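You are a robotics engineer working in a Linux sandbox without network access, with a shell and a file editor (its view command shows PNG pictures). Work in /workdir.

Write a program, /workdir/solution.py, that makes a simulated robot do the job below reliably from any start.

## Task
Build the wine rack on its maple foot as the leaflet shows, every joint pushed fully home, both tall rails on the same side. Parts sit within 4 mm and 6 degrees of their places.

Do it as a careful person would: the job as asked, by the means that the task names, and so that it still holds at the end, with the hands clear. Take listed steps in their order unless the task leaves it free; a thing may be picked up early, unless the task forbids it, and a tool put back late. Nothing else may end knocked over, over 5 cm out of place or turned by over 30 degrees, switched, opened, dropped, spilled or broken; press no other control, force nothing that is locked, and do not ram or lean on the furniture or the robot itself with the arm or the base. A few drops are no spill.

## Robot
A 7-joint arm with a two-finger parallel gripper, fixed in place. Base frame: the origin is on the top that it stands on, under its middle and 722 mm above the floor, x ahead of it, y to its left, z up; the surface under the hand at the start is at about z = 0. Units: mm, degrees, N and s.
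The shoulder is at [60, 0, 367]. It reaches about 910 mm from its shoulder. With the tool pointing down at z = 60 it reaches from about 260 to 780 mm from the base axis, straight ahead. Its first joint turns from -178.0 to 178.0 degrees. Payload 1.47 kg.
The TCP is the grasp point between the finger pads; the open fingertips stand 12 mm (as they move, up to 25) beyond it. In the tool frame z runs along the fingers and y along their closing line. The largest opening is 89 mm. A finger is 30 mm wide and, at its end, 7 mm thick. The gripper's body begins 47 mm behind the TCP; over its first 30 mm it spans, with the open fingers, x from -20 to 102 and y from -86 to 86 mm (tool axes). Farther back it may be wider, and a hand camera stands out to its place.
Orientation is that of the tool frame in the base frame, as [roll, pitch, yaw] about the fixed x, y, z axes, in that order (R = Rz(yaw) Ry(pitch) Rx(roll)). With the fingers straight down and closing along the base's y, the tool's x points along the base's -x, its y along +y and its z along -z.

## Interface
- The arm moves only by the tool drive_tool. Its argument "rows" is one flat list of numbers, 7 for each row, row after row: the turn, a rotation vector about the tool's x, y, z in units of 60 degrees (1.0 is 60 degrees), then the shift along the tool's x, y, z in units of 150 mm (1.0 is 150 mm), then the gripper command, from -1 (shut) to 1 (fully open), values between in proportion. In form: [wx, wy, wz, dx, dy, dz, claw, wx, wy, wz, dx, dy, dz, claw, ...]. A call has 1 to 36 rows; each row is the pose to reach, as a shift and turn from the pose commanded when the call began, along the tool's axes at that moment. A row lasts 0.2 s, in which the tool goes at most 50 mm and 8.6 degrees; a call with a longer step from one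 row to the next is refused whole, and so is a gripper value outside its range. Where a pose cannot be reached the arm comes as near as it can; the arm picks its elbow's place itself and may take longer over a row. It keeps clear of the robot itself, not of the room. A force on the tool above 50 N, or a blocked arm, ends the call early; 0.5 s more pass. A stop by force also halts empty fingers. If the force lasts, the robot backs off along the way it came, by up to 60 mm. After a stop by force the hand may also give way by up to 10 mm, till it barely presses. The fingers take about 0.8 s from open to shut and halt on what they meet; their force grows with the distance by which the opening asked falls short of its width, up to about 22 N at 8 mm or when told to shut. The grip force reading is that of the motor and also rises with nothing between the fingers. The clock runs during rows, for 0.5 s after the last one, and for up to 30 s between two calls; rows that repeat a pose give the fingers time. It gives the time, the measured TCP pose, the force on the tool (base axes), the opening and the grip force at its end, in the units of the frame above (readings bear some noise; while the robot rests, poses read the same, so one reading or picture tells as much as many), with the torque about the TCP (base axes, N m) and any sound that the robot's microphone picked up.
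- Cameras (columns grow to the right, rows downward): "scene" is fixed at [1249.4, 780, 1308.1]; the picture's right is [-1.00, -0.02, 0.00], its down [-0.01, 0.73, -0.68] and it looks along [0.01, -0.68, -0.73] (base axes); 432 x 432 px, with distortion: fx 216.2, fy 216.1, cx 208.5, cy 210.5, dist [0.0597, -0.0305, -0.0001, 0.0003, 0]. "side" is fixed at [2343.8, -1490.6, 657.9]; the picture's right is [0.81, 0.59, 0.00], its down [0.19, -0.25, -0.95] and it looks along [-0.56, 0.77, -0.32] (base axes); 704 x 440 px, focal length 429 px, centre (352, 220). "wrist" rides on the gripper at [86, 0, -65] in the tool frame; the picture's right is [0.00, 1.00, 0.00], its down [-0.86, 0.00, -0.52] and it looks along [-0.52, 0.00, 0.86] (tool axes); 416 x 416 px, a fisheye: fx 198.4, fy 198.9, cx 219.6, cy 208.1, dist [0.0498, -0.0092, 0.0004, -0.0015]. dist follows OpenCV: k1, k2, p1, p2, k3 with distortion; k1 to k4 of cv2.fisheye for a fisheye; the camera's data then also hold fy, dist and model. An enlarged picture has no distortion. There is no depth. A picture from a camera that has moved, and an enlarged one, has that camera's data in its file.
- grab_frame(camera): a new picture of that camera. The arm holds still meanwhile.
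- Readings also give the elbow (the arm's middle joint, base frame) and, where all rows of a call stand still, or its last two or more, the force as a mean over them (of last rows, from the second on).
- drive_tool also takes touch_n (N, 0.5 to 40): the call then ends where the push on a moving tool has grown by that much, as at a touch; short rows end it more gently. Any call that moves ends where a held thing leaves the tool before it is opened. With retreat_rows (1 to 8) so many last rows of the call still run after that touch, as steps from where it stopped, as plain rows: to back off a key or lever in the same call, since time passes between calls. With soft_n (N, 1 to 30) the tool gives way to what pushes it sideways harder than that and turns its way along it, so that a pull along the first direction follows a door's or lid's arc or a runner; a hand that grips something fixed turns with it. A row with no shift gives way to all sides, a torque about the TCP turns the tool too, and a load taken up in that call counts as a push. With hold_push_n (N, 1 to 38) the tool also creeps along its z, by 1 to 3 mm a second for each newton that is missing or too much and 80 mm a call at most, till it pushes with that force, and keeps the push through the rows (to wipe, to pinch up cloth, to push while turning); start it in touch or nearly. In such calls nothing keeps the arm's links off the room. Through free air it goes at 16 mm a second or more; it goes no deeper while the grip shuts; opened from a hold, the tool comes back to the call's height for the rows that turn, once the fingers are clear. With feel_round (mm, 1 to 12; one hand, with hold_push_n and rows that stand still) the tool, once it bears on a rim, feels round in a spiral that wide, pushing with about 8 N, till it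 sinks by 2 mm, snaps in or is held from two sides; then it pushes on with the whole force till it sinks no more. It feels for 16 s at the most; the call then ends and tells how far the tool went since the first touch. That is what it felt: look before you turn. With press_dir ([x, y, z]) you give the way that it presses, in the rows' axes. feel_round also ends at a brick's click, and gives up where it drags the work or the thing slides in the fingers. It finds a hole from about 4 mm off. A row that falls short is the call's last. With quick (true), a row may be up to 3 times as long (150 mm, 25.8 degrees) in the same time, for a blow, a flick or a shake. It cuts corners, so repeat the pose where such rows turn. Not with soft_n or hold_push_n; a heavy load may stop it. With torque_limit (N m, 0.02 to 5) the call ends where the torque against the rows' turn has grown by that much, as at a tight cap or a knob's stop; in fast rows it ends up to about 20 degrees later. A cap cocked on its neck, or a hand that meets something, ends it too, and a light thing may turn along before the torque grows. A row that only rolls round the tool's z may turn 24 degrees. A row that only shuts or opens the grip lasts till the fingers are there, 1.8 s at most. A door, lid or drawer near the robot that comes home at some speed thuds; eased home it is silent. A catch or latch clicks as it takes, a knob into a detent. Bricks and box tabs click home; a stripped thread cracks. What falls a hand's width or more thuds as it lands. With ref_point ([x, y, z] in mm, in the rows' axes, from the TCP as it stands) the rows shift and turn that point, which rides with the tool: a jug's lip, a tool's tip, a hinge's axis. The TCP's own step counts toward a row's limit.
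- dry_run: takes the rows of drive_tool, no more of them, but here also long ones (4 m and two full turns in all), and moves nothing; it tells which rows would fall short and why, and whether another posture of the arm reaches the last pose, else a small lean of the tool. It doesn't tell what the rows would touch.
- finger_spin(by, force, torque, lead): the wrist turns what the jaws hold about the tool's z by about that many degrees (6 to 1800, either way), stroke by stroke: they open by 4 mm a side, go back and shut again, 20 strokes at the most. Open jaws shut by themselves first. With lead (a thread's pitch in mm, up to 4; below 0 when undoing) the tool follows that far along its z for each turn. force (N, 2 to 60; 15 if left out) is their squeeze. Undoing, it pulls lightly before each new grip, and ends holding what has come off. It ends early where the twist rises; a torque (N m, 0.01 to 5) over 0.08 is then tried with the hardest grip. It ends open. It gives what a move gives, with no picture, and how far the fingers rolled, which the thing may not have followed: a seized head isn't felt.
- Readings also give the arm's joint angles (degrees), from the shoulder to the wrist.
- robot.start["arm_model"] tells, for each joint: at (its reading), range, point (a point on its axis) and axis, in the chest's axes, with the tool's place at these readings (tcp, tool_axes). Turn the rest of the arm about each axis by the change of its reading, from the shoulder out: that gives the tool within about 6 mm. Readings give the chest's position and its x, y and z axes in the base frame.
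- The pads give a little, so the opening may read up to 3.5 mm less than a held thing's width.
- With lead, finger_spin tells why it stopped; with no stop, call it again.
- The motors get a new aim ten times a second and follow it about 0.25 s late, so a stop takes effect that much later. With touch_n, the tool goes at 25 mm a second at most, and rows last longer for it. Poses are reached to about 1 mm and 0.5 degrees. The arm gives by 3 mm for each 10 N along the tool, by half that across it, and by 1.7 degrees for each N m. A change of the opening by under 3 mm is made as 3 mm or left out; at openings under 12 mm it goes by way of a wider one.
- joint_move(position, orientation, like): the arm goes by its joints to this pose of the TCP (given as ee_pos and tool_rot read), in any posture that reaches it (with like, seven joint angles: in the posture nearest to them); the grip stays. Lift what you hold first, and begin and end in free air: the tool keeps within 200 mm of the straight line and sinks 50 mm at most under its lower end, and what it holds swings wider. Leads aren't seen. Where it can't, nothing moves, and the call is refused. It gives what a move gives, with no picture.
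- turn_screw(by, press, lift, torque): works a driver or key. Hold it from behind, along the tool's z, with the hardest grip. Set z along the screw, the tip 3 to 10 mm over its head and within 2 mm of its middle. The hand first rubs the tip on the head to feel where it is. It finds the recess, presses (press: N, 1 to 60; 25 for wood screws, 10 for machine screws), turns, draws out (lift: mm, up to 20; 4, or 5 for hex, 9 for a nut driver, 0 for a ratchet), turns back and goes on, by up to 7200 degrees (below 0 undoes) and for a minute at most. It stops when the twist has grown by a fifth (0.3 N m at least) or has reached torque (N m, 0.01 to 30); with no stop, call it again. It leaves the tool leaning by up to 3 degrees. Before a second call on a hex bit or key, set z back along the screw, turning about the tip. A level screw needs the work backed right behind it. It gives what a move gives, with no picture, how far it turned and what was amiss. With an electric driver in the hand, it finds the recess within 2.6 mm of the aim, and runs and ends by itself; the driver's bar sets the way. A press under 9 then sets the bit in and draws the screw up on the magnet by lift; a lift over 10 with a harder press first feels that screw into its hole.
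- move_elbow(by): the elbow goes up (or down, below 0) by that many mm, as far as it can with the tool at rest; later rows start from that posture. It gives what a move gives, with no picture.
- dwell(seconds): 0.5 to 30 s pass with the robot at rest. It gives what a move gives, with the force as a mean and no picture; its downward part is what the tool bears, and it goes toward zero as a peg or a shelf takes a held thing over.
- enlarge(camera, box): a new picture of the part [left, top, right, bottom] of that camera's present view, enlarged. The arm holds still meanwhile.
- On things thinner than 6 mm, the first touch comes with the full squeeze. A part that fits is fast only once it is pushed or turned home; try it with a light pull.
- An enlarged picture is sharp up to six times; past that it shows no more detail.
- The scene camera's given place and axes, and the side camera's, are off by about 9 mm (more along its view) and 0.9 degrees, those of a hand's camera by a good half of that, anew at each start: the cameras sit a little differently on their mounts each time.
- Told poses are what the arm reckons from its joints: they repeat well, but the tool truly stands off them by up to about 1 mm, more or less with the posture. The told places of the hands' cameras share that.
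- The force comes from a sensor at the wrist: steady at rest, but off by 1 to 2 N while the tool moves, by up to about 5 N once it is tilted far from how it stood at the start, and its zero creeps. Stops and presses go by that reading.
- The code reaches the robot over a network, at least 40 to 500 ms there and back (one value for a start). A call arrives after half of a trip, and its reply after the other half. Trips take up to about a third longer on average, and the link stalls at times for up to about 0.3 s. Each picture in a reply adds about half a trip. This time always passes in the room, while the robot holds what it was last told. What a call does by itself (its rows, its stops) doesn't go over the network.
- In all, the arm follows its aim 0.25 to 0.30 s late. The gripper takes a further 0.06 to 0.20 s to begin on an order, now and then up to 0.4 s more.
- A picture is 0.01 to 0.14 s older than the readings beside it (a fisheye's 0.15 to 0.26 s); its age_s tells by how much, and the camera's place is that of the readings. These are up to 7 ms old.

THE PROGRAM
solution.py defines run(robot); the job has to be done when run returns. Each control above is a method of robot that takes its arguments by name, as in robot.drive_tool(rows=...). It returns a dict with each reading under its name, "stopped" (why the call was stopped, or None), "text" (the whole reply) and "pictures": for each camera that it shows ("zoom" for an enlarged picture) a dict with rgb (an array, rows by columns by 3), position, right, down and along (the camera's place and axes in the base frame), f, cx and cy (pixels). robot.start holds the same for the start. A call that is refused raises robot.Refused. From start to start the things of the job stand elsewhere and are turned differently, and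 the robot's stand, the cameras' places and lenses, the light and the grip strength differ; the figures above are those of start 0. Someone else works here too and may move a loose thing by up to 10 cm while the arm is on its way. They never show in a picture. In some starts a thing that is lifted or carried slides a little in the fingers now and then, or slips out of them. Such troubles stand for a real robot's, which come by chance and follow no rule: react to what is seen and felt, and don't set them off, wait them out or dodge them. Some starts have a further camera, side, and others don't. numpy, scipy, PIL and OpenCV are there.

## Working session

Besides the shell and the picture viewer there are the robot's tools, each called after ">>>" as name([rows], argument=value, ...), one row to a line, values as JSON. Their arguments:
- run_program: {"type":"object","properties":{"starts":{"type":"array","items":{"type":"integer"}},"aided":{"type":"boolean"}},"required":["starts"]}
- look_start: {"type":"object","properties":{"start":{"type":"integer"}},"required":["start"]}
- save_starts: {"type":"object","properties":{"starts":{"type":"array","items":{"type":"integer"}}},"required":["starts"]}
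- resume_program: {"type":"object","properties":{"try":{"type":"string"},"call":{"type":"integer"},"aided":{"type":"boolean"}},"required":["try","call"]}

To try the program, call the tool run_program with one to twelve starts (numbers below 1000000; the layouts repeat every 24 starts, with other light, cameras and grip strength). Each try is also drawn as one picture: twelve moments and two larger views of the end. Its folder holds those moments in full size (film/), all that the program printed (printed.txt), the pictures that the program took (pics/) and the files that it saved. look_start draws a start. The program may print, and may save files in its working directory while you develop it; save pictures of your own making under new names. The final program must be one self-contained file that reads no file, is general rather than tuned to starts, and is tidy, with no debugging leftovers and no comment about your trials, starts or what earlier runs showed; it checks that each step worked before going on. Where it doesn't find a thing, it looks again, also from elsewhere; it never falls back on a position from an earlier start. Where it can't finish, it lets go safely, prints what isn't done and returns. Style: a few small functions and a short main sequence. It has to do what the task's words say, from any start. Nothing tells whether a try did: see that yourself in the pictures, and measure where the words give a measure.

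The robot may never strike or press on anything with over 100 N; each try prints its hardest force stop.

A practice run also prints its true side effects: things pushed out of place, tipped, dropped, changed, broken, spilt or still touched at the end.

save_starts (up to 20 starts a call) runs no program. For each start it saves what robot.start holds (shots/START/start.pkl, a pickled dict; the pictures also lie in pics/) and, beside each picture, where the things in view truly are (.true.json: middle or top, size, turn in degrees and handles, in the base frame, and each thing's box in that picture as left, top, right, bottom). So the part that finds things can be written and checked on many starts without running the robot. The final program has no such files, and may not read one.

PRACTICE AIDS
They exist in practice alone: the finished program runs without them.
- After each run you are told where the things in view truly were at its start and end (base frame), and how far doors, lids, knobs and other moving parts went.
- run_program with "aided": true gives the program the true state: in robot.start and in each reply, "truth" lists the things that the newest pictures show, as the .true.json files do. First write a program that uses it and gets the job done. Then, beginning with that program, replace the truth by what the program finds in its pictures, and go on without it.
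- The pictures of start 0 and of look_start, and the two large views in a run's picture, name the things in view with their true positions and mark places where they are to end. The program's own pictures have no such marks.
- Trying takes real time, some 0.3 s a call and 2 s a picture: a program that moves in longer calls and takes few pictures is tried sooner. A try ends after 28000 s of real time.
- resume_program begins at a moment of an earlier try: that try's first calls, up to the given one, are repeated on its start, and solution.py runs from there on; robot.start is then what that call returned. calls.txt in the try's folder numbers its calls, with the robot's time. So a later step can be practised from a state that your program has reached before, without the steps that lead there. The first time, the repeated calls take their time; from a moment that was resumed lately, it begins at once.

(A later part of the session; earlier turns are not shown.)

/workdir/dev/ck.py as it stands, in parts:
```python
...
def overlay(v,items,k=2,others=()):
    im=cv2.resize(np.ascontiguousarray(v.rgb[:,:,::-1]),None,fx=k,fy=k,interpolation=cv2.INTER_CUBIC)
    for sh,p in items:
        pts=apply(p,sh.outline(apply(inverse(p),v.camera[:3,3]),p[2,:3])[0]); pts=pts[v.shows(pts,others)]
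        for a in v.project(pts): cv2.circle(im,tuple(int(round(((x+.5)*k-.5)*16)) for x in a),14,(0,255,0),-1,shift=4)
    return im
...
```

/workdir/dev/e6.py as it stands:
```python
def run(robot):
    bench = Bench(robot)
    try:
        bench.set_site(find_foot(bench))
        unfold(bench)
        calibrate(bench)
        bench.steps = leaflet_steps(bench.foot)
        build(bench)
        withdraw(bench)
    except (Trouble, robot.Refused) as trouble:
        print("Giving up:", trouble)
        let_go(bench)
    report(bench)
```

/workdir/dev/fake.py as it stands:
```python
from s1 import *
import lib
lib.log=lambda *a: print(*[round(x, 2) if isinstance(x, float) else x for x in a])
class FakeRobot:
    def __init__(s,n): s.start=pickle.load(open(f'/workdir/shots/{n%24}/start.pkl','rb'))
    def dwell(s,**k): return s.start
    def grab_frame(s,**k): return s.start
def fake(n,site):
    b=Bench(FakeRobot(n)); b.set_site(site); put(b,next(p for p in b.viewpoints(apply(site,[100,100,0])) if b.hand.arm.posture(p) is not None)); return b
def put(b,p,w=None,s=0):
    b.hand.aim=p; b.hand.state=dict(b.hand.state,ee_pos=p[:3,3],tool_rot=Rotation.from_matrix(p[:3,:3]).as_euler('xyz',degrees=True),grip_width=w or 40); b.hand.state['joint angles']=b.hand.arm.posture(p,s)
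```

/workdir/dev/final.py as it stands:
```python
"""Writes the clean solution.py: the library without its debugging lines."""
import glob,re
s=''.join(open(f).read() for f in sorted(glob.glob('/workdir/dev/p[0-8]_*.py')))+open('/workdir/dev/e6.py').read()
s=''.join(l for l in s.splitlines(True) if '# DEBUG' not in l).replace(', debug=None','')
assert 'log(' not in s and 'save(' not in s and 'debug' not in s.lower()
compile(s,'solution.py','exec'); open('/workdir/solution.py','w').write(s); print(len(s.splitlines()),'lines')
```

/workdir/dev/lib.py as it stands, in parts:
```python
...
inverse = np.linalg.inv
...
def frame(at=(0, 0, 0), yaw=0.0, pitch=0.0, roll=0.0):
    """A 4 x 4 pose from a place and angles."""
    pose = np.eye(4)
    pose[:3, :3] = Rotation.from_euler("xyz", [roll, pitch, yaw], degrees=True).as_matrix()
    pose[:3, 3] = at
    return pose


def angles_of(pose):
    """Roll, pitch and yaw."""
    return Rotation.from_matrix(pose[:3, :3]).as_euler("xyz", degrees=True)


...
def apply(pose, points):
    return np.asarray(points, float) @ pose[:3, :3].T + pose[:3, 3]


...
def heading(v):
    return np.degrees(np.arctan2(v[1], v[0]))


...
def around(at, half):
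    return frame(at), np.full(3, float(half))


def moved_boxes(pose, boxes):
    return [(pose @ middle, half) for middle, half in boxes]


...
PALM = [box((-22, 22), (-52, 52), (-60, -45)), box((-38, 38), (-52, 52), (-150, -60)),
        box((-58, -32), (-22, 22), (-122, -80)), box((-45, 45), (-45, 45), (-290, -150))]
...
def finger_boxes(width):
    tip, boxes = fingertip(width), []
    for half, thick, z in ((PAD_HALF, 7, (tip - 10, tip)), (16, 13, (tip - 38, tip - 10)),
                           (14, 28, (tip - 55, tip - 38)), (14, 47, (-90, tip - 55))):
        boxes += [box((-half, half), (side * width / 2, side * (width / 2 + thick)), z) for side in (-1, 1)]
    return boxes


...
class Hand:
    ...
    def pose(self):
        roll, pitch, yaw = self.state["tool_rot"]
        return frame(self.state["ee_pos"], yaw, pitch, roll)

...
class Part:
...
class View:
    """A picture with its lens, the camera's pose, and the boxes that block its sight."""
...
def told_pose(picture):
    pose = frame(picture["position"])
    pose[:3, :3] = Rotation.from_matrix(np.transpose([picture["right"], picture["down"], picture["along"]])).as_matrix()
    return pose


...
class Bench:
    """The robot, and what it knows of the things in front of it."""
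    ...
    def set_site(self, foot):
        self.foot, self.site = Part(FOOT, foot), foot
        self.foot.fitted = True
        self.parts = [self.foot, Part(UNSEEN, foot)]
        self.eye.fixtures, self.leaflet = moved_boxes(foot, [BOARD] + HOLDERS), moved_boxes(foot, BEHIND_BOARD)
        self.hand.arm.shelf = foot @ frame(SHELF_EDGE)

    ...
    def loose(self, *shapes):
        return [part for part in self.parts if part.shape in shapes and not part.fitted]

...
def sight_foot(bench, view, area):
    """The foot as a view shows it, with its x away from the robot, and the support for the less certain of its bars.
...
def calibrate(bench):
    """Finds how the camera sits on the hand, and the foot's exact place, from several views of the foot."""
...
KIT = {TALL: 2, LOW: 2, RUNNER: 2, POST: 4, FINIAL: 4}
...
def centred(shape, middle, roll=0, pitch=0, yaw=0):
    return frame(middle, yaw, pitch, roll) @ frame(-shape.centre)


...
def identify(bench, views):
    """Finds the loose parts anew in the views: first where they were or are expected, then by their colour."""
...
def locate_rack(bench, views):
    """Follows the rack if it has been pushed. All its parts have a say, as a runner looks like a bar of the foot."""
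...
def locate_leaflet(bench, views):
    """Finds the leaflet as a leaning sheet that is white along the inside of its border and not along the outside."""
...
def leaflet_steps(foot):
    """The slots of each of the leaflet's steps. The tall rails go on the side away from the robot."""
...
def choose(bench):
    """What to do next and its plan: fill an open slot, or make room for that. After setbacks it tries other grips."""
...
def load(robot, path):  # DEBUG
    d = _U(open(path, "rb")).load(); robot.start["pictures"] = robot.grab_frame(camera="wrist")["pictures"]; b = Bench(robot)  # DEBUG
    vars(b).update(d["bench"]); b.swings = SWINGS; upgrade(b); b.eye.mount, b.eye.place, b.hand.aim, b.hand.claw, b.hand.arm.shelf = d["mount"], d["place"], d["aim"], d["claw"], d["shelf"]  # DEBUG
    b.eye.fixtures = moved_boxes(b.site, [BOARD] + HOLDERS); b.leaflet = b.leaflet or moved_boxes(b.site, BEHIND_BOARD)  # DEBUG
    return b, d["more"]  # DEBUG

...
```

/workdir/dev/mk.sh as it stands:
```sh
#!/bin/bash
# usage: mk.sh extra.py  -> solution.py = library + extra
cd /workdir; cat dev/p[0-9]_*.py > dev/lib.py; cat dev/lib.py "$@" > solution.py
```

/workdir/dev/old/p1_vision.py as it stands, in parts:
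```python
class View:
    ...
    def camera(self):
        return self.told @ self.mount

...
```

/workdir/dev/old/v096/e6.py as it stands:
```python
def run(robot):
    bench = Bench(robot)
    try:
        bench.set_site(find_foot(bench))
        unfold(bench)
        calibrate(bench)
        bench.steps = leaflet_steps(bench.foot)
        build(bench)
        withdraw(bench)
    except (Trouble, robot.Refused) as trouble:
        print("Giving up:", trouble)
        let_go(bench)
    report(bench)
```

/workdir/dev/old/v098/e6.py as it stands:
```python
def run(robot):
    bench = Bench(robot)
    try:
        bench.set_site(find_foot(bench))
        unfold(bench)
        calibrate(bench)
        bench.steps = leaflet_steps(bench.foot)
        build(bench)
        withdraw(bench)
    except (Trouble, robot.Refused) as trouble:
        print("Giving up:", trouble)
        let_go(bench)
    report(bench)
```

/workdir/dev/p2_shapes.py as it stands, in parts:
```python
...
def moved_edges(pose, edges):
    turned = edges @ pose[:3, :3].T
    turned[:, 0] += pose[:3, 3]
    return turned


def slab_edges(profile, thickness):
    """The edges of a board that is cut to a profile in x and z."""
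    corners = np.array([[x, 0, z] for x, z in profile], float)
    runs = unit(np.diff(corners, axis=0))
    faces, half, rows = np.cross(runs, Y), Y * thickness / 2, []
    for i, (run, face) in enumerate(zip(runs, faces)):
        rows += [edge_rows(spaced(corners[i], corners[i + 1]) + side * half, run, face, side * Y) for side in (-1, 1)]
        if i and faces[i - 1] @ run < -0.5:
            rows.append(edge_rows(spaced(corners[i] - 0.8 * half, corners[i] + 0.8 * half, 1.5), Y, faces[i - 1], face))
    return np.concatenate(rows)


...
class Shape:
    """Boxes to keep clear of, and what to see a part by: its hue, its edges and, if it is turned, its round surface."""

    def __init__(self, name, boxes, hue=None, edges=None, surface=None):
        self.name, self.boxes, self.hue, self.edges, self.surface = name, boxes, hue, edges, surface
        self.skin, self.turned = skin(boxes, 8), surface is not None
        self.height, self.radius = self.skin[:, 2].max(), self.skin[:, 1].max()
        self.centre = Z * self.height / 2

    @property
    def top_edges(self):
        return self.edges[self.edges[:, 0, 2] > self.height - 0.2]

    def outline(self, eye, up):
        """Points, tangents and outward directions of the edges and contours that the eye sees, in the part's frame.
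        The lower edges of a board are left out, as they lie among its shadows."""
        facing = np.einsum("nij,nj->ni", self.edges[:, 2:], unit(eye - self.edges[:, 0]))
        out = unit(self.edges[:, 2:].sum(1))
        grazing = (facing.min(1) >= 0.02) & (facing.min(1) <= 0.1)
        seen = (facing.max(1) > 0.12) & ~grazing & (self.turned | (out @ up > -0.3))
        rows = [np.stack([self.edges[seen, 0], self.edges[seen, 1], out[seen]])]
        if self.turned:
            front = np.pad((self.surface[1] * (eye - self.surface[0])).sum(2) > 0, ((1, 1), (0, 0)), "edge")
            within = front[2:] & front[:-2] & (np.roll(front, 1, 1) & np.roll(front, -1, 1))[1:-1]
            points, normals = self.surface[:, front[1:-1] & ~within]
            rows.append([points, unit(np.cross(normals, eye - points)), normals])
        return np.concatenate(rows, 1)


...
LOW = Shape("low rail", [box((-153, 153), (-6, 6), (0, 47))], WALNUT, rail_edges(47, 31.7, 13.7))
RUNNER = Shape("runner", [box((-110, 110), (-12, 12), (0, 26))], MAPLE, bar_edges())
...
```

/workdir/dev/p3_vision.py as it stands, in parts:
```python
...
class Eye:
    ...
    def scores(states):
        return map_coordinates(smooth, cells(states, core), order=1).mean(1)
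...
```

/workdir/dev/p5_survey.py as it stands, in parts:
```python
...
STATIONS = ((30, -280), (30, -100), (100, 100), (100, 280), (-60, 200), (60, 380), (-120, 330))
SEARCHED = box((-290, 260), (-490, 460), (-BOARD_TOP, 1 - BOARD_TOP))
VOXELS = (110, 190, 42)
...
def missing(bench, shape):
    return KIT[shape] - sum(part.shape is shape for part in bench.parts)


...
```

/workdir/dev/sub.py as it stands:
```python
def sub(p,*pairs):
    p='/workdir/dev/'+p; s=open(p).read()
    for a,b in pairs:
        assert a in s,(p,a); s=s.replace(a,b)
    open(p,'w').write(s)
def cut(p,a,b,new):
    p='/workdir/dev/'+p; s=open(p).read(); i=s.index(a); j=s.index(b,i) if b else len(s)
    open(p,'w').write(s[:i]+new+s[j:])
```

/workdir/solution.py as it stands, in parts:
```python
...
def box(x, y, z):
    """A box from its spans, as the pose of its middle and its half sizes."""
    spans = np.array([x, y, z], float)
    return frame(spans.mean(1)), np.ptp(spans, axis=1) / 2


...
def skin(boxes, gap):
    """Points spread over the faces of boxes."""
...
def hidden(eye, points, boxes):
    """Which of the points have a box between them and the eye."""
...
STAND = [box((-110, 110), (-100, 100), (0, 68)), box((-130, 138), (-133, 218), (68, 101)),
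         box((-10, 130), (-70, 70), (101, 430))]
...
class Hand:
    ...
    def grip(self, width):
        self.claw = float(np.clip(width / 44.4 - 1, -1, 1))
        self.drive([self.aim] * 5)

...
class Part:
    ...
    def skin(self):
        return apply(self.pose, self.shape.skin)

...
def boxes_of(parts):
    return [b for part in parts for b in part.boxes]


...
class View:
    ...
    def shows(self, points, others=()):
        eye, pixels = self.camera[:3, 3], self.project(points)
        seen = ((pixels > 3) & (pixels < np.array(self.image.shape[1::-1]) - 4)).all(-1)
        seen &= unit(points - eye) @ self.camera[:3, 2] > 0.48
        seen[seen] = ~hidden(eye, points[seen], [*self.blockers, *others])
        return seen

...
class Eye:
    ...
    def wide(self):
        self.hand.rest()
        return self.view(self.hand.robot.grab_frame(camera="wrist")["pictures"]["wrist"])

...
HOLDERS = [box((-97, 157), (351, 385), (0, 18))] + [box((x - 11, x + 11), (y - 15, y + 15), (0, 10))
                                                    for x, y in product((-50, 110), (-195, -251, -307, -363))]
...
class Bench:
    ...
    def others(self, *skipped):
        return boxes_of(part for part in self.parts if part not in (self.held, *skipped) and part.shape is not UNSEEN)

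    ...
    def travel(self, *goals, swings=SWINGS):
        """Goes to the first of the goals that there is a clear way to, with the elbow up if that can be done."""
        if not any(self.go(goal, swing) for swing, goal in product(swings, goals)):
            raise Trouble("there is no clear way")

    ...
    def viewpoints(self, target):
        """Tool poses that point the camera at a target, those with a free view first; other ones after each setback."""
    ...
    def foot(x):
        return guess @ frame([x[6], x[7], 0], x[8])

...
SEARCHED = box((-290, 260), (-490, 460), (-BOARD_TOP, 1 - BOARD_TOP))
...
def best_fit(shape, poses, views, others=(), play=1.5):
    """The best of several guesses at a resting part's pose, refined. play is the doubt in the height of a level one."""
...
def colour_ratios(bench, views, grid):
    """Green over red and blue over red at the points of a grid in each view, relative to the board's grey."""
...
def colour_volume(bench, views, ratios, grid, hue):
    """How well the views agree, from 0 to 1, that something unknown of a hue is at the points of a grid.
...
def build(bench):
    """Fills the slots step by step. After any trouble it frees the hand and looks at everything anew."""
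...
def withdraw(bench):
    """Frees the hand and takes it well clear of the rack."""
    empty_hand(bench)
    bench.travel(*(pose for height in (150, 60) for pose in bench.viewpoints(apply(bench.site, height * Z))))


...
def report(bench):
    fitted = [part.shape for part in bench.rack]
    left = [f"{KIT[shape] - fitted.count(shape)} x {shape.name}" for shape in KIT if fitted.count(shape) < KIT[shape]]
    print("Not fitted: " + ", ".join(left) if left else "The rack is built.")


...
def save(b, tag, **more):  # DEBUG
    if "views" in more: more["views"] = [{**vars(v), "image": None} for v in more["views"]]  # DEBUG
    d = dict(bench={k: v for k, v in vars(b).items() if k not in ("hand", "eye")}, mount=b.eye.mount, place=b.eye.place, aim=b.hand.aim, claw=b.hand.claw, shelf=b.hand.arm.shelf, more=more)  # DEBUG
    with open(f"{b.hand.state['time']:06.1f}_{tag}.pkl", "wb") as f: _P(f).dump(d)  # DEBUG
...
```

```bash
cd /workdir && python dev/final.py && cd dev && cat > replay.py <<'EOF'
"""Rebuilds the bench from the pictures of a run of the clean program."""
from ck import *
from fake import FakeRobot, put
import json
def pics(run):
    fs=sorted(glob.glob(f'/workdir/runs/{run}/pics/*.json'),key=lambda f:int(f.split('/')[-1].split('_')[0]))
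    return [f[:-5] for f in fs if '/000_' not in f]
def pic(name):
    p=json.load(open(name+'.json')); p['rgb']=cv2.imread(name+'.png')[...,::-1].copy(); return p
def view_of(b,name,width=89):
    p=pic(name); tool=told_pose(p)@inverse(b.eye.place)
    v=View(p,told_pose(p)@b.eye.mount,moved_boxes(tool,finger_boxes(width)+PALM[:2])+b.eye.fixtures); v.rgb=p['rgb']; v.tool=tool; return v
def calibrated(run):
    b=Bench(FakeRobot(int(run.split('start')[1]))); names=pics(run); first=next(i for i,n in enumerate(names) if n.endswith('zoom'))
    v=view_of(b,names[first-2]); pose,s=sight_foot(b,v,around(v.camera[:3,3],480)); b.set_site(frame([*pose[:2,3],12],heading(pose[:3,0])))
    it=iter(names[first-1:]); b.eye.wide=lambda: view_of(b,next(it)); b.eye.close=lambda p: view_of(b,next(it)); b.travel=lambda *a,**k: None
    calibrate(b); del b.travel; b.steps=leaflet_steps(b.foot); b.parts=[b.foot]; return b
def fit_first(b,n):
    for slot in sum(b.steps,[])[:n]:
        slot.part=Part(slot.shape,slot.seat); slot.part.fitted=True; b.parts.append(slot.part)
def wides(run,after,count=7):
    return [n for n in pics(run) if n.endswith('wrist') and int(n.split('/')[-1].split('_')[0])>=after][:count]
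def show(b):
    for p in b.loose(*KIT): print(p.shape.name,apply(inverse(b.site),p.middle).round(1),angles_of(inverse(b.site)@p.pose).round(1))
EOF
cat > t79.py <<'EOF'
from replay import *
import pickle
run='102_start6006'; b=calibrated(run); fit_first(b,9)
for after in (411,448,486):
    vs=[view_of(b,n) for n in wides(run,after)]
    locate_rack(b,vs); locate_leaflet(b,vs); identify(b,vs); show(b)
    put(b,vs[-1].tool,89)
    try: print(choose(b)[0].__name__)
    except Trouble as e: print(e)
EOF
export OMP_NUM_THREADS=1 OPENBLAS_NUM_THREADS=1; time python -W ignore t79.py 2>&1 | cut -c1-200 | tail -70
```

```text
1760 lines
sighting [-7.19 -4.81  0.19  0.27  0.33  0.05] 1.0
sighting [ -3.35 -11.25  -0.43  -0.29   0.38   0.05] 0.98
sighting [ 3.87 -8.28 -0.22 -0.44 -0.22  0.04] 0.98
sighting [ -3.43 -10.75   0.94  -0.44   0.38   0.05] 0.99
mount [-2.93  2.46  1.51  0.   -0.35 -0.4 ] foot [518.98 -31.79  12.  ] 44.92 worst 0.25
rack [-0.93  1.07  0.    0.    0.    0.03] [0.84 0.84 0.2  0.23 0.24 0.26]
leaflet [-230.    -10.    -12.     -3.77  -26.82  -15.7 ] 386.0 192
swarm low rail [ 179.01  528.75   94.76  -69.1    26.24 -119.56] 0.44
  fit 0.5 [ -96.06   25.26   94.58   88.83 -115.95  -90.13]
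swarm low rail [169.95 458.08 124.9   70.09  40.44 142.67] 0.35
  fit 0.4 [-139.71  -35.36  119.36   28.49  129.58   20.86]
swarm low rail [190.98 903.96  70.19  67.33 -34.68  -2.71] 0.3
  fit 0.33 [-111.71  403.84   63.56 -143.6    -9.25  -46.54]
swarm finial [ 211.    797.96   26.1     0.    -12.88 -169.09] 0.34
  fit 0.93 [-80.19 308.2   -0.82  -0.07   0.3  -44.92]
swarm finial [430.54 629.83  26.02   0.     1.03 -46.28] 0.33
  fit 0.99 [142.29 139.75   0.25  -0.04  -0.09 -44.92]
swarm finial [430.44 515.05  26.03   0.    -2.33  43.54] 0.33
  fit 0.99 [141.23  25.37   0.39  -0.18  -0.1  -44.92]
swarm finial [460.63 775.35  25.61   0.     0.36 -47.  ] 0.31
  fit 0.98 [171.26 284.91  -0.48   0.01   0.02 -44.92]
seen finial [141.23  25.37   0.39  -0.18  -0.1  -44.92] [601.08  85.9   12.39] 0.99
seen finial [142.29 139.75   0.25  -0.04  -0.09 -44.92] [521.06 167.63  12.25] 0.99
seen finial [171.26 284.91  -0.48   0.01   0.02 -44.92] [439.07 290.88  11.52] 0.98
seen finial [-80.19 308.2   -0.82  -0.07   0.3  -44.92] [244.57 129.82  11.18] 0.93
finial [141.2  25.4  15.4] [ -0.1  -0.2 -44.9]
finial [142.3 139.8  15.3] [  0.   -0.1 -44.9]
finial [171.3 284.9  15. ] [  0.    0.  -44.9]
finial [-80.1 308.2  15.1] [ -0.2   0.2 -44.9]
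no low rail is to be had
rack [-1.15  1.23  0.    0.    0.    0.02] [0.82 0.82 0.25 0.49 0.6  0.44]
leaflet [-230.    -10.    -12.     -4.71  -26.72  -19.63] 476.0 192
seen finial [142.26 139.9    0.46  -0.04  -0.09 -44.92] [520.93 167.72  12.46] 0.99
seen finial [171.25 285.1    0.04   0.01   0.02 -44.92] [438.93 291.01  12.04] 0.99
seen finial [141.27  25.52   0.39  -0.2   -0.12 -44.92] [601.    86.03  12.39] 0.99
seen finial [-79.65 308.25   0.04  -0.09   0.33 -44.92] [244.92 130.23  12.04] 0.92
swarm low rail [201.27 510.36 122.2   34.34 -17.26  63.8 ] 0.4
  fit 0.57 [ -80.84   10.    121.65 -117.39  -82.12    4.76]
swarm low rail [ 135.    478.67   67.9   -47.59   19.79 -115.06] 0.29
  fit 0.53 [-148.32  -21.92   74.9    93.37 -134.02  -67.77]
swarm low rail [ 221.06  497.98  165.33  116.     14.83 -111.12] 0.27
  fit 0.5 [-49.11   1.27 143.18  69.39 -76.11 -95.98]
finial [142.2 139.9  15.5] [ -0.   -0.1 -44.9]
finial [171.3 285.1  15. ] [ -0.    0.  -44.9]
finial [141.3  25.6  15.4] [ -0.1  -0.2 -44.9]
finial [-79.6 308.2  15.1] [ -0.2   0.3 -44.9]
no low rail is to be had
rack [-1.35  1.2   0.    0.    0.   -0.06] [0.82 0.82 0.61 0.26 0.49 0.42]
leaflet [-230.    -10.    -12.     -4.71  -26.72  -19.63] 497.0 192
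seen finial [141.3   25.47   0.34  -0.21  -0.13 -44.92] [601.05  86.01  12.34] 0.99
seen finial [171.24 285.13  -0.03   0.01   0.01 -44.92] [438.9  291.02  11.97] 0.99
seen finial [142.35 139.78   0.39  -0.04  -0.1  -44.92] [521.08 167.7   12.39] 0.99
seen finial [-79.7  308.15   0.12  -0.11   0.36 -44.92] [244.95 130.13  12.12] 0.92
swarm low rail [ 204.85  516.24  124.47  -33.94   17.81 -116.17] 0.4
  fit 0.55 [ -77.7    15.99  123.57   94.88 -134.92  -58.94]
swarm low rail [ 140.68  491.06   72.19  -46.05   20.21 -115.36] 0.28
  fit 0.46 [-131.1    -4.98   56.17   76.51  -82.63 -103.56]
swarm low rail [ 221.39  499.12  166.27  -63.78   15.02 -109.67] 0.26
  fit 0.54 [-44.72   2.2  150.48  67.09 -71.31 -95.47]
finial [141.3  25.5  15.3] [ -0.1  -0.2 -44.9]
finial [171.2 285.1  15. ] [  0.    0.  -44.9]
finial [142.3 139.8  15.4] [ -0.   -0.1 -44.9]
finial [-79.6 308.1  15.1] [ -0.2   0.3 -44.9]
no low rail is to be had
real	1m32.735s
user	1m29.795s
sys	0m3.294s
```

```bash
cd /workdir/dev && sed -n '/^def by_edges/,/^def by_colour/p' p3_vision.py && grep -n "top_edges" p*.py && sed -n '/^def identify/,/^def locate_rack/p;/^def survey/,$p' p5_survey.py
```

```text
def by_edges(shape, views, area, base, count):
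    """Upright poses on a level base at which the shape's top edges fit the views best, with their scores."""
    edges, yaws = shape.top_edges, np.arange(0, 180, 2.0)
    pad = int(length(edges[:, 0, :2], axis=1).max() / CELL) + 2
    grid = level_grid(area, base + shape.height, pad)
    fields, seen = zip(*(edge_field(view, grid) for view in views))
    field, scores = (sum(fields) / np.maximum(sum(seen), 1)[..., None]).astype(np.float32), []
    for yaw in yaws:
        turned = moved_edges(frame(yaw=yaw), edges)
        cells = np.round(turned[:, 0, :2] / CELL).astype(int) + pad
        angle = 2 * np.arctan2(turned[:, 1, 1], turned[:, 1, 0])
        stencil = np.zeros((2 * pad + 1, 2 * pad + 1, 2), np.float32)
        np.add.at(stencil, (cells[:, 1], cells[:, 0]), -np.c_[np.cos(angle), np.sin(angle)] / len(edges))
        scores.append(cv2.matchTemplate(field, stencil, cv2.TM_CCORR))
    score, yaw = np.max(scores, 0), yaws[np.argmax(scores, 0)] + heading(area[0][:3, 0])
    return [(frame([*grid[row + pad, column + pad, :2], base], yaw[row, column]), float(score[row, column]))
            for row, column in peaks(score, count, 3)]


def by_colour(shape, volume, count):
p2_shapes.py:82:    def top_edges(self):
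p2_shapes.py:107:BAR = Shape("bar of the foot", RUNNER.boxes, MAPLE, RUNNER.top_edges)
p3_vision.py:166:    edges, yaws = shape.top_edges, np.arange(0, 180, 2.0)
def identify(bench, views):
    """Finds the loose parts anew in the views: first where they were or are expected, then by their colour."""
    known, bench.parts = bench.loose(*KIT), bench.rack
    sightings = [(part.shape, best_fit(part.shape, [part.pose], views, bench.others(), 0.5)) for part in known]
    sightings += expected_sightings(bench, views)
    admit(bench, sightings, 0.75)
    corner = bench.site @ SEARCHED[0] @ frame(-SEARCHED[1])
    grid = apply(corner, VOXEL * np.moveaxis(np.indices(VOXELS), 0, -1))
    ratios = np.array(list(colour_ratios(bench, views, grid)))
    for shape in KIT:
        if count := missing(bench, shape):
            for middle, angles in by_colour(shape, colour_volume(bench, views, ratios, grid, shape.hue), count + 2):
                poses = guesses(bench, shape, apply(corner, middle), angles + Z * heading(corner[:3, 0]))
                sightings.append((shape, best_fit(shape, poses, views, bench.others())))
                log("  fit", sightings[-1][1].support, between(bench.site, sightings[-1][1].pose))  # DEBUG
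            admit(bench, sightings, 0.75)
    admit(bench, sightings, 0.6)


def locate_rack(bench, views):
def survey(bench):
    """Looks over the board from several sides."""
    views = []
    for x, y in STATIONS:
        bench.travel(*bench.viewpoints(apply(bench.site, [x, y, 0])))
        if bench.hand.claw < 1:
            bench.hand.grip(89)
        views.append(bench.eye.wide())
    save(bench, 'survey', views=views)  # DEBUG
    locate_rack(bench, views)
    locate_leaflet(bench, views)
    identify(bench, views)
```

```bash
cd /workdir/dev && mkdir -p old/v102 && cp p[0-9]_*.py e6.py old/v102/ && python - <<'EOF'
from sub import sub
sub('p2_shapes.py',
('''    @property
    def top_edges(self):
        return self.edges[self.edges[:, 0, 2] > self.height - 0.2]

''',''),
('''def slab_edges(profile''','''def top_edges(edges):
    return edges[edges[:, 0, 2] > edges[:, 0, 2].max() - 0.2]


def slab_edges(profile'''),
("RUNNER.top_edges)","top_edges(RUNNER.edges))"))
sub('p3_vision.py',
('''def by_edges(shape, views, area, base, count):
    """Upright poses on a level base at which the shape's top edges fit the views best, with their scores."""
    edges, yaws = shape.top_edges, np.arange(0, 180, 2.0)
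''','''def by_edges(shape, views, area, base, count, roll=0):
    """Poses on a level base, upright or rolled over, at which a shape's top edges fit the views best, with scores."""
    rest = frame(-Z * apply(frame(roll=roll), shape.skin)[:, 2].min(), roll=roll)
    edges, yaws = top_edges(moved_edges(rest, shape.edges)), np.arange(0, 180, 2.0)
'''),
("base + shape.height, pad)","base + edges[0, 0, 2], pad)"),
("yaw[row, column]), float(","yaw[row, column]) @ rest, float("))
EOF
./mk.sh dev/e6.py; cp old/final_102.py ../solution.py; cat > t80.py <<'EOF'
from replay import *
import pickle
lg=lib.log; lib.log=lambda *a:None
run='102_start6006'; b=calibrated(run); fit_first(b,9)
for after in (411,448,486):
    vs=[view_of(b,n) for n in wides(run,after)]
    locate_rack(b,vs); t=time.time()
    area=b.foot.pose@frame([0,0,0]),np.array([130,100,1.])
    m=[m for base in range(38,200,6) for roll in (90,-90) for m in by_edges(LOW,vs,area,base,1,roll)]
    m.sort(key=lambda m:-m[1]); print(time.time()-t)
    for p,s in m[:6]:
        f=best_fit(LOW,[p],vs,b.others(),9); print(round(s,2),apply(inverse(b.site)@p,LOW.centre),angles_of(inverse(b.site)@p),'->',round(f.support,2),f.evidence,apply(f.pose,LOW.centre),angles_of(f.pose))
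EOF
export OMP_NUM_THREADS=1 OPENBLAS_NUM_THREADS=1; time python -W ignore t80.py 2>&1 | cut -c1-200 | tail -70
```

```text
18.69115138053894
0.33 [123.5  -7.5 188. ] [90.  0. 90.] -> 0.37 -135 [611.79  52.04 198.55] [ 89.13   0.05 134.97]
0.32 [ 79.  -77.5 182. ] [-90.   0.  90.] -> 0.39 -136 [627.97 -29.66 196.33] [-90.98   0.07 134.93]
0.32 [ 93.49 -18.32 182.  ] [90.  0. 88.] -> 0.37 -171 [598.56  19.05 196.37] [ 88.35   0.81 132.59]
0.31 [ 96.5 -92.5 170. ] [-90.   0.  90.] -> 0.33 -219 [652.38 -28.6  183.  ] [-90.43  -1.83 135.21]
0.3 [ 106.5 -100.   152. ] [-90.   0.  90.] -> 0.3 -254 [668.51 -28.75 162.14] [-86.98  -0.86 135.24]
0.3 [ 104. -100.  158.] [-90.   0.  90.] -> 0.31 -242 [659.97 -29.3  172.41] [-92.39  -0.06 134.54]
19.56443476676941
0.33 [ 93.49 -18.32 182.  ] [90.  0. 88.] -> 0.35 -216 [597.09  20.55 194.91] [ 91.62   0.13 132.37]
0.32 [ 90.99 -75.82 176.  ] [90.  0. 88.] -> 0.29 -287 [637.34 -20.37 186.47] [ 89.92  -1.38 133.21]
0.32 [-60.64   4.08 164.  ] [-90.   0.  80.] -> 0.54 109 [470.96 -71.2  173.92] [-84.17  -0.14 123.76]
0.32 [-58.14   4.08 170.  ] [-90.   0.  80.] -> 0.53 87 [473.51 -68.9  182.22] [-75.81   0.69 124.76]
0.32 [ 89.  -82.5 182. ] [-90.   0.  90.] -> 0.4 -134 [639.68 -28.68 193.43] [-89.3    0.11 134.89]
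0.31 [ 90.99 -20.82 188.  ] [90.  0. 88.] -> 0.39 -158 [596.82  16.65 198.62] [ 90.78  -0.03 133.04]
18.32772207260132
0.33 [ 90.99 -18.32 182.  ] [90.  0. 88.] -> 0.36 -198 [595.87  20.16 194.05] [ 91.57  -0.19 132.93]
0.32 [-58.14   4.08 170.  ] [-90.   0.  80.] -> 0.55 125 [473.01 -68.83 181.88] [-77.1    0.65 124.63]
0.32 [ 90.99 -83.32 176.  ] [90.  0. 88.] -> 0.31 -255 [643.46 -26.44 187.1 ] [ 89.54  -0.04 132.78]
0.32 [-60.64   4.08 164.  ] [-90.   0.  80.] -> 0.54 98 [471.48 -69.83 176.19] [-84.83   0.82 124.33]
0.31 [ 90.99 -20.82 188.  ] [90.  0. 88.] -> 0.36 -201 [596.76  16.41 199.13] [ 89.57  -0.09 133.07]
0.3 [ 90.99 -90.82 170.  ] [90.  0. 88.] -> 0.32 -245 [647.32 -29.84 182.03] [ 90.76  -0.34 133.28]
real	1m41.587s
user	1m40.430s
sys	0m0.980s
```

```bash
cd /workdir/dev && cat > t81.py <<'EOF'
from replay import *
import pickle
lg=lib.log; lib.log=lambda *a:None
run='102_start6006'; b=calibrated(run); fit_first(b,9)
vs=[view_of(b,n) for n in wides(run,448)]
locate_rack(b,vs)
pickle.dump(dict(mount=b.eye.mount,site=b.site,foot=b.foot.pose),open('cal6006.pkl','wb'))
fits=[]
for roll,z,yaw in product(range(-180,180,15),(172,178),(124,)):
    f=best_fit(LOW,[centred(LOW,[470,-73,z],roll,2,yaw)],vs,b.others()); fits.append(f)
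fits.sort(key=lambda f:-f.evidence)
for f in fits[:6]: print(round(f.support,2),f.evidence,apply(f.pose,LOW.centre),angles_of(f.pose))
ims=[overlay(v,[(LOW,fits[0].pose)],1.5,b.others()) for v in vs[:6]]
cv2.imwrite('/tmp/m.png',np.vstack([np.hstack(ims[:3]),np.hstack(ims[3:])]))
EOF
export OMP_NUM_THREADS=1 OPENBLAS_NUM_THREADS=1; time python -W ignore t81.py 2>&1 | cut -c1-200 | tail -70
```

```text
0.82 781 [469.23 -72.76 179.11] [-46.75   1.08 124.74]
0.82 769 [469.22 -72.7  179.18] [-47.43   1.07 124.74]
0.82 767 [469.12 -72.71 179.22] [-48.02   1.04 124.74]
0.73 549 [466.36 -73.93 174.89] [-52.68   2.48 125.64]
0.65 312 [468.23 -73.54 174.9 ] [-65.56   1.59 125.23]
0.63 247 [468.53 -74.07 176.41] [-62.06   1.67 125.01]
real	0m36.796s
user	0m35.945s
sys	0m0.863s
```

View /tmp/m.png

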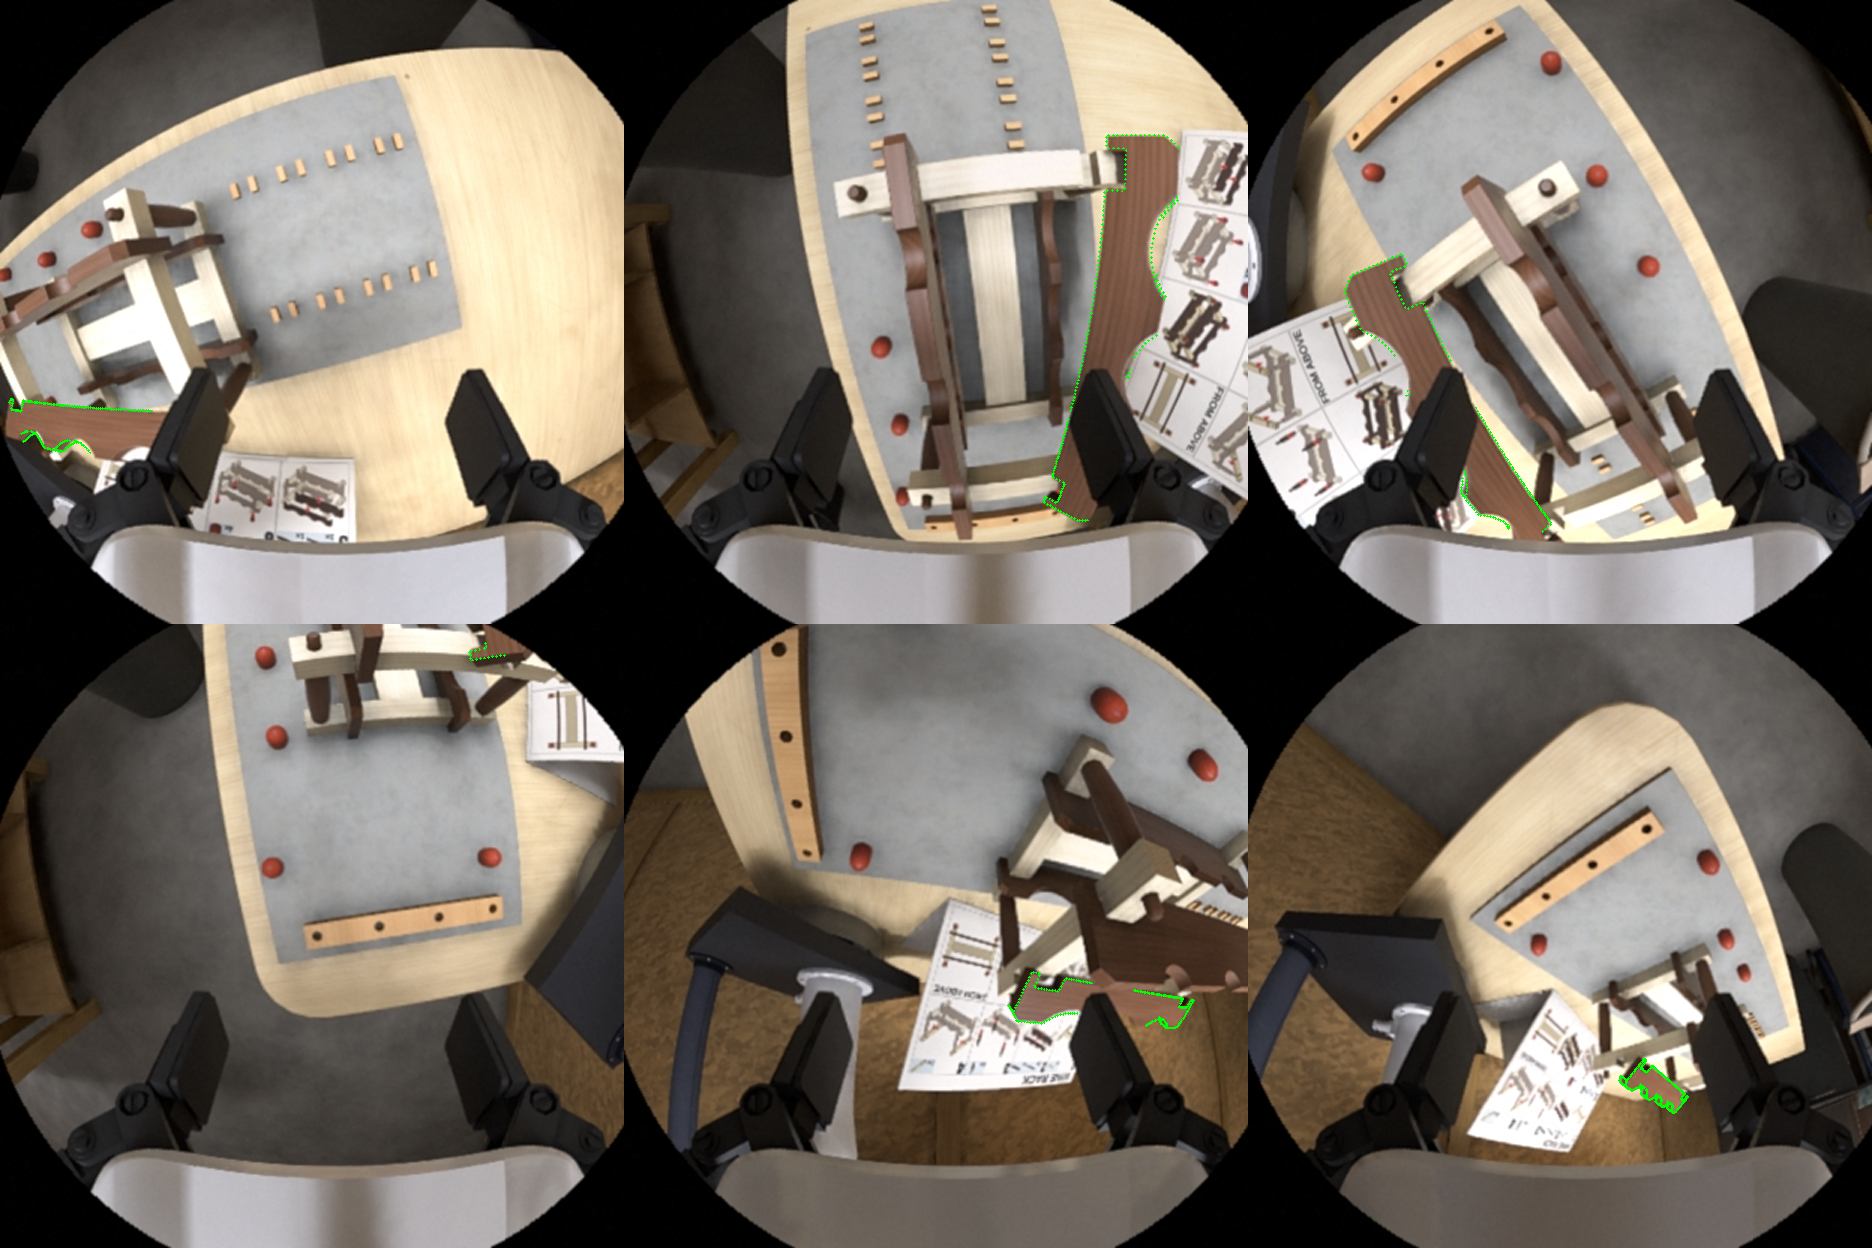

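```bash
cd /workdir/dev && cp old/v102/p*.py . && ./mk.sh dev/e6.py; cp old/final_102.py ../solution.py; cat >> replay.py <<'EOF'
def cached(run):
    import pickle,os
    f=f'/tmp/cal_{run}.pkl'
    if not os.path.exists(f):
        b=calibrated(run); pickle.dump((b.eye.mount,b.site),open(f,'wb'))
    b=Bench(FakeRobot(int(run.split('start')[1]))); b.eye.mount,site=pickle.load(open(f,'rb')); b.set_site(site); b.steps=leaflet_steps(b.foot); b.parts=[b.foot]; return b
EOF
cat > t82.py <<'EOF'
from replay import *
lg=lib.log; lib.log=lambda *a:None
run='102_start6006'; b=cached(run); fit_first(b,9)
true=centred(LOW,[469.2,-72.7,179.2],-47,1.1,124.7)
for after in (411,448):
    vs=[view_of(b,n) for n in wides(run,after)]
    locate_rack(b,vs); locate_leaflet(b,vs)
    core=apply(true,skin([(m,h-4) for m,h in LOW.boxes],14))[None]
    ratios=np.array(list(colour_ratios(b,vs,core))); hue=LOW.hue
    tinted=((ratios>hue[0])&(ratios<hue[1])).all(-1)[:,0]; pts=core[0]
    others=STAND+b.leaflet+b.others(); alike=STAND+moved_boxes(b.site,HOLDERS)+boxes_of(p for p in b.parts if p.shape.hue is hue)
    for v,m in zip(vs,tinted):
        eye=v.camera[:3,3]; shown=v.shows(pts,others); beyond=5*pts-4*eye
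        a=hidden(eye,beyond,moved_boxes(b.site,[SEARCHED])); c=hidden(eye,beyond,alike)
        print(apply(inverse(b.site),eye).round(),'shown',shown.mean().round(2),'match',(m&shown).mean().round(2),'ground',(a&shown).mean().round(2),'alike',(c&shown).mean().round(2))
    print('score',colour_volume(b,vs,ratios,core,hue).mean())
EOF
export OMP_NUM_THREADS=1 OPENBLAS_NUM_THREADS=1; time python -W ignore t82.py 2>&1 | cut -c1-200 | tail -70
```

```text
[  29. -273.  339.] shown 0.38 match 0.32 ground 0.38 alike 0.05
[ 34. -94. 339.] shown 0.71 match 0.6 ground 0.71 alike 0.04
[ 94.  97. 339.] shown 0.62 match 0.54 ground 0.58 alike 0.1
[105. 285. 339.] shown 0.03 match 0.02 ground 0.03 alike 0.0
[181. 264. 232.] shown 0.74 match 0.67 ground 0.0 alike 0.03
[236. 399. 290.] shown 0.9 match 0.85 ground 0.0 alike 0.04
[129. 311. 231.] shown 0.2 match 0.18 ground 0.0 alike 0.0
score 0.2377458592132505
[  25. -274.  339.] shown 0.64 match 0.6 ground 0.47 alike 0.16
[ 34. -94. 339.] shown 0.71 match 0.6 ground 0.71 alike 0.04
[ 94.  96. 339.] shown 0.64 match 0.54 ground 0.59 alike 0.1
[105. 285. 339.] shown 0.03 match 0.02 ground 0.03 alike 0.0
[181. 263. 231.] shown 0.74 match 0.67 ground 0.0 alike 0.03
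[170. 517. 290.] shown 1.0 match 0.98 ground 0.08 alike 0.1
[ 70. 492. 231.] shown 0.48 match 0.48 ground 0.0 alike 0.22
score 0.23686594202898548
real	0m47.870s
user	0m46.277s
sys	0m1.740s
```

```bash
cd /workdir/dev && python - <<'EOF'
from sub import sub, cut
sub('p5_survey.py',
('''SEARCHED = box(''','''HIGH_STATIONS, HIGH = ((110, -140), (-30, -70), (-30, 140), (130, 70)), 130
SEARCHED = box('''))
cut('p5_survey.py','def survey(bench):',None,'''def views_from(bench, stations, height):
    for x, y in stations:
        bench.travel(*bench.viewpoints(apply(bench.site, [x, y, height])))
        if bench.hand.claw < 1:
            bench.hand.grip(89)
        yield bench.eye.wide()


def survey(bench):
    """Looks over the board from several sides and, if a part is missing, also down on the rack from higher up."""
    views = list(views_from(bench, STATIONS, 0))
    save(bench, 'survey', views=views)  # DEBUG
    locate_rack(bench, views)
    locate_leaflet(bench, views)
    identify(bench, views)
    if any(missing(bench, shape) for shape in KIT):
        views += views_from(bench, HIGH_STATIONS, HIGH)
        save(bench, 'survey', views=views)  # DEBUG
        identify(bench, views)


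''')
EOF
tail -c 60 old/v102/p5_survey.py | od -c | tail -3
cat > e21.py <<'EOF'
def run(robot):
    robot.start["pictures"] = robot.grab_frame(camera="wrist")["pictures"]
    bench = Bench(robot); bench.eye.mount, site = _pk.load(open(CAL, "rb")); bench.set_site(site)
    bench.steps = leaflet_steps(bench.foot); bench.parts = [bench.foot]; bench.hand.claw = -1.0
    for slot in sum(bench.steps, [])[:COUNT]:
        slot.part = Part(slot.shape, slot.seat); slot.part.fitted = True; bench.parts.append(slot.part)
    bench.setbacks = 1
    build(bench); withdraw(bench); report(bench)
EOF
cp /tmp/cal_102_start6006.pkl /workdir/dev/; ./mk.sh dev/e21.py; echo "CAL, COUNT = '/workdir/dev/cal_102_start6006.pkl', 9" >> ../solution.py
```

```text
0000040               i   d   e   n   t   i   f   y   (   b   e   n   c
0000060   h   ,       v   i   e   w   s   )  \n  \n  \n
0000074
```

>>> resume_program(try="102_start6006", call=364)

```text
start 6006: the program ran to its end; ended at 1169 s after 344 calls; force stops 0; side effects: none; picture: runs/104_start6006/film.png
truly, at the start (base frame, mm): tall notched rail middle [679.0, -148.0, 45.0], turned -135.0 degrees; low scalloped rail middle [718.0, -188.0, 35.0], turned -135.0 degrees; notched maple runner middle [406.0, 124.0, 25.0], turned 135.0 degrees; tall notched rail middle [758.0, -228.0, 45.0], turned -135.0 degrees; low scalloped rail middle [798.0, -267.0, 35.0], turned -135.0 degrees; notched maple runner middle [366.0, 164.0, 25.0], turned 135.0 degrees; turned walnut post middle [355.0, 324.0, 89.0], turned 135.0 degrees; red finial middle [439.0, 291.0, 27.0], turned 23.0 degrees; turned walnut post middle [305.0, 274.0, 89.0], turned 135.0 degrees; red finial middle [601.0, 86.0, 27.0],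 turned 148.0 degrees; turned walnut post middle [256.0, 225.0, 89.0], turned 135.0 degrees; red finial middle [246.0, 130.0, 27.0], turned -134.0 degrees; turned walnut post middle [206.0, 175.0, 89.0], turned 135.0 degrees; red finial middle [521.0, 168.0, 27.0], turned -113.0 degrees; maple rack foot middle [520.0, -32.0, 25.0], turned 135.0 degrees; wine rack parts board middle [541.0, -11.0, 15.0], turned 135.0 degrees
truly, at the end (base frame, mm): tall notched rail middle [561.0, 11.0, 45.0], turned 135.0 degrees; low scalloped rail middle [476.0, -74.0, 35.0], turned 135.0 degrees; notched maple runner middle [610.0, -123.0, 146.0], turned 135.0 degrees; tall notched rail middle [561.0, 11.0, 166.0], turned -45.0 degrees; low scalloped rail middle [476.0, -74.0, 156.0], turned -45.0 degrees; notched maple runner middle [427.0, 60.0, 146.0], turned 135.0 degrees; turned walnut post middle [676.0, -58.0, 97.0], turned 102.0 degrees; red finial middle [545.0, -189.0, 174.0], turned 18.0 degrees; turned walnut post middle [492.0, 126.0, 97.0], turned 114.0 degrees; red finial middle [676.0, -57.0, 174.0], turned 163.0 degrees; turned walnut post middle [545.0, -189.0, 97.0], turned 77.0 degrees; red finial middle [361.0, -5.0, 174.0], turned -148.0 degrees; turned walnut post middle [361.0, -5.0, 97.0], turned 94.0 degrees; red finial middle [492.0, 126.0, 174.0], turned -82.0 degrees; maple rack foot middle [518.0, -32.0, 25.0], turned 135.0 degrees; wine rack parts board middle [541.0, -10.0, 15.0], turned 135.0 degrees
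Trying again: a low rail is not where it was
Trying again: a low rail is not where it was
Trying again: a low rail is not where it was
The rack is built.
```

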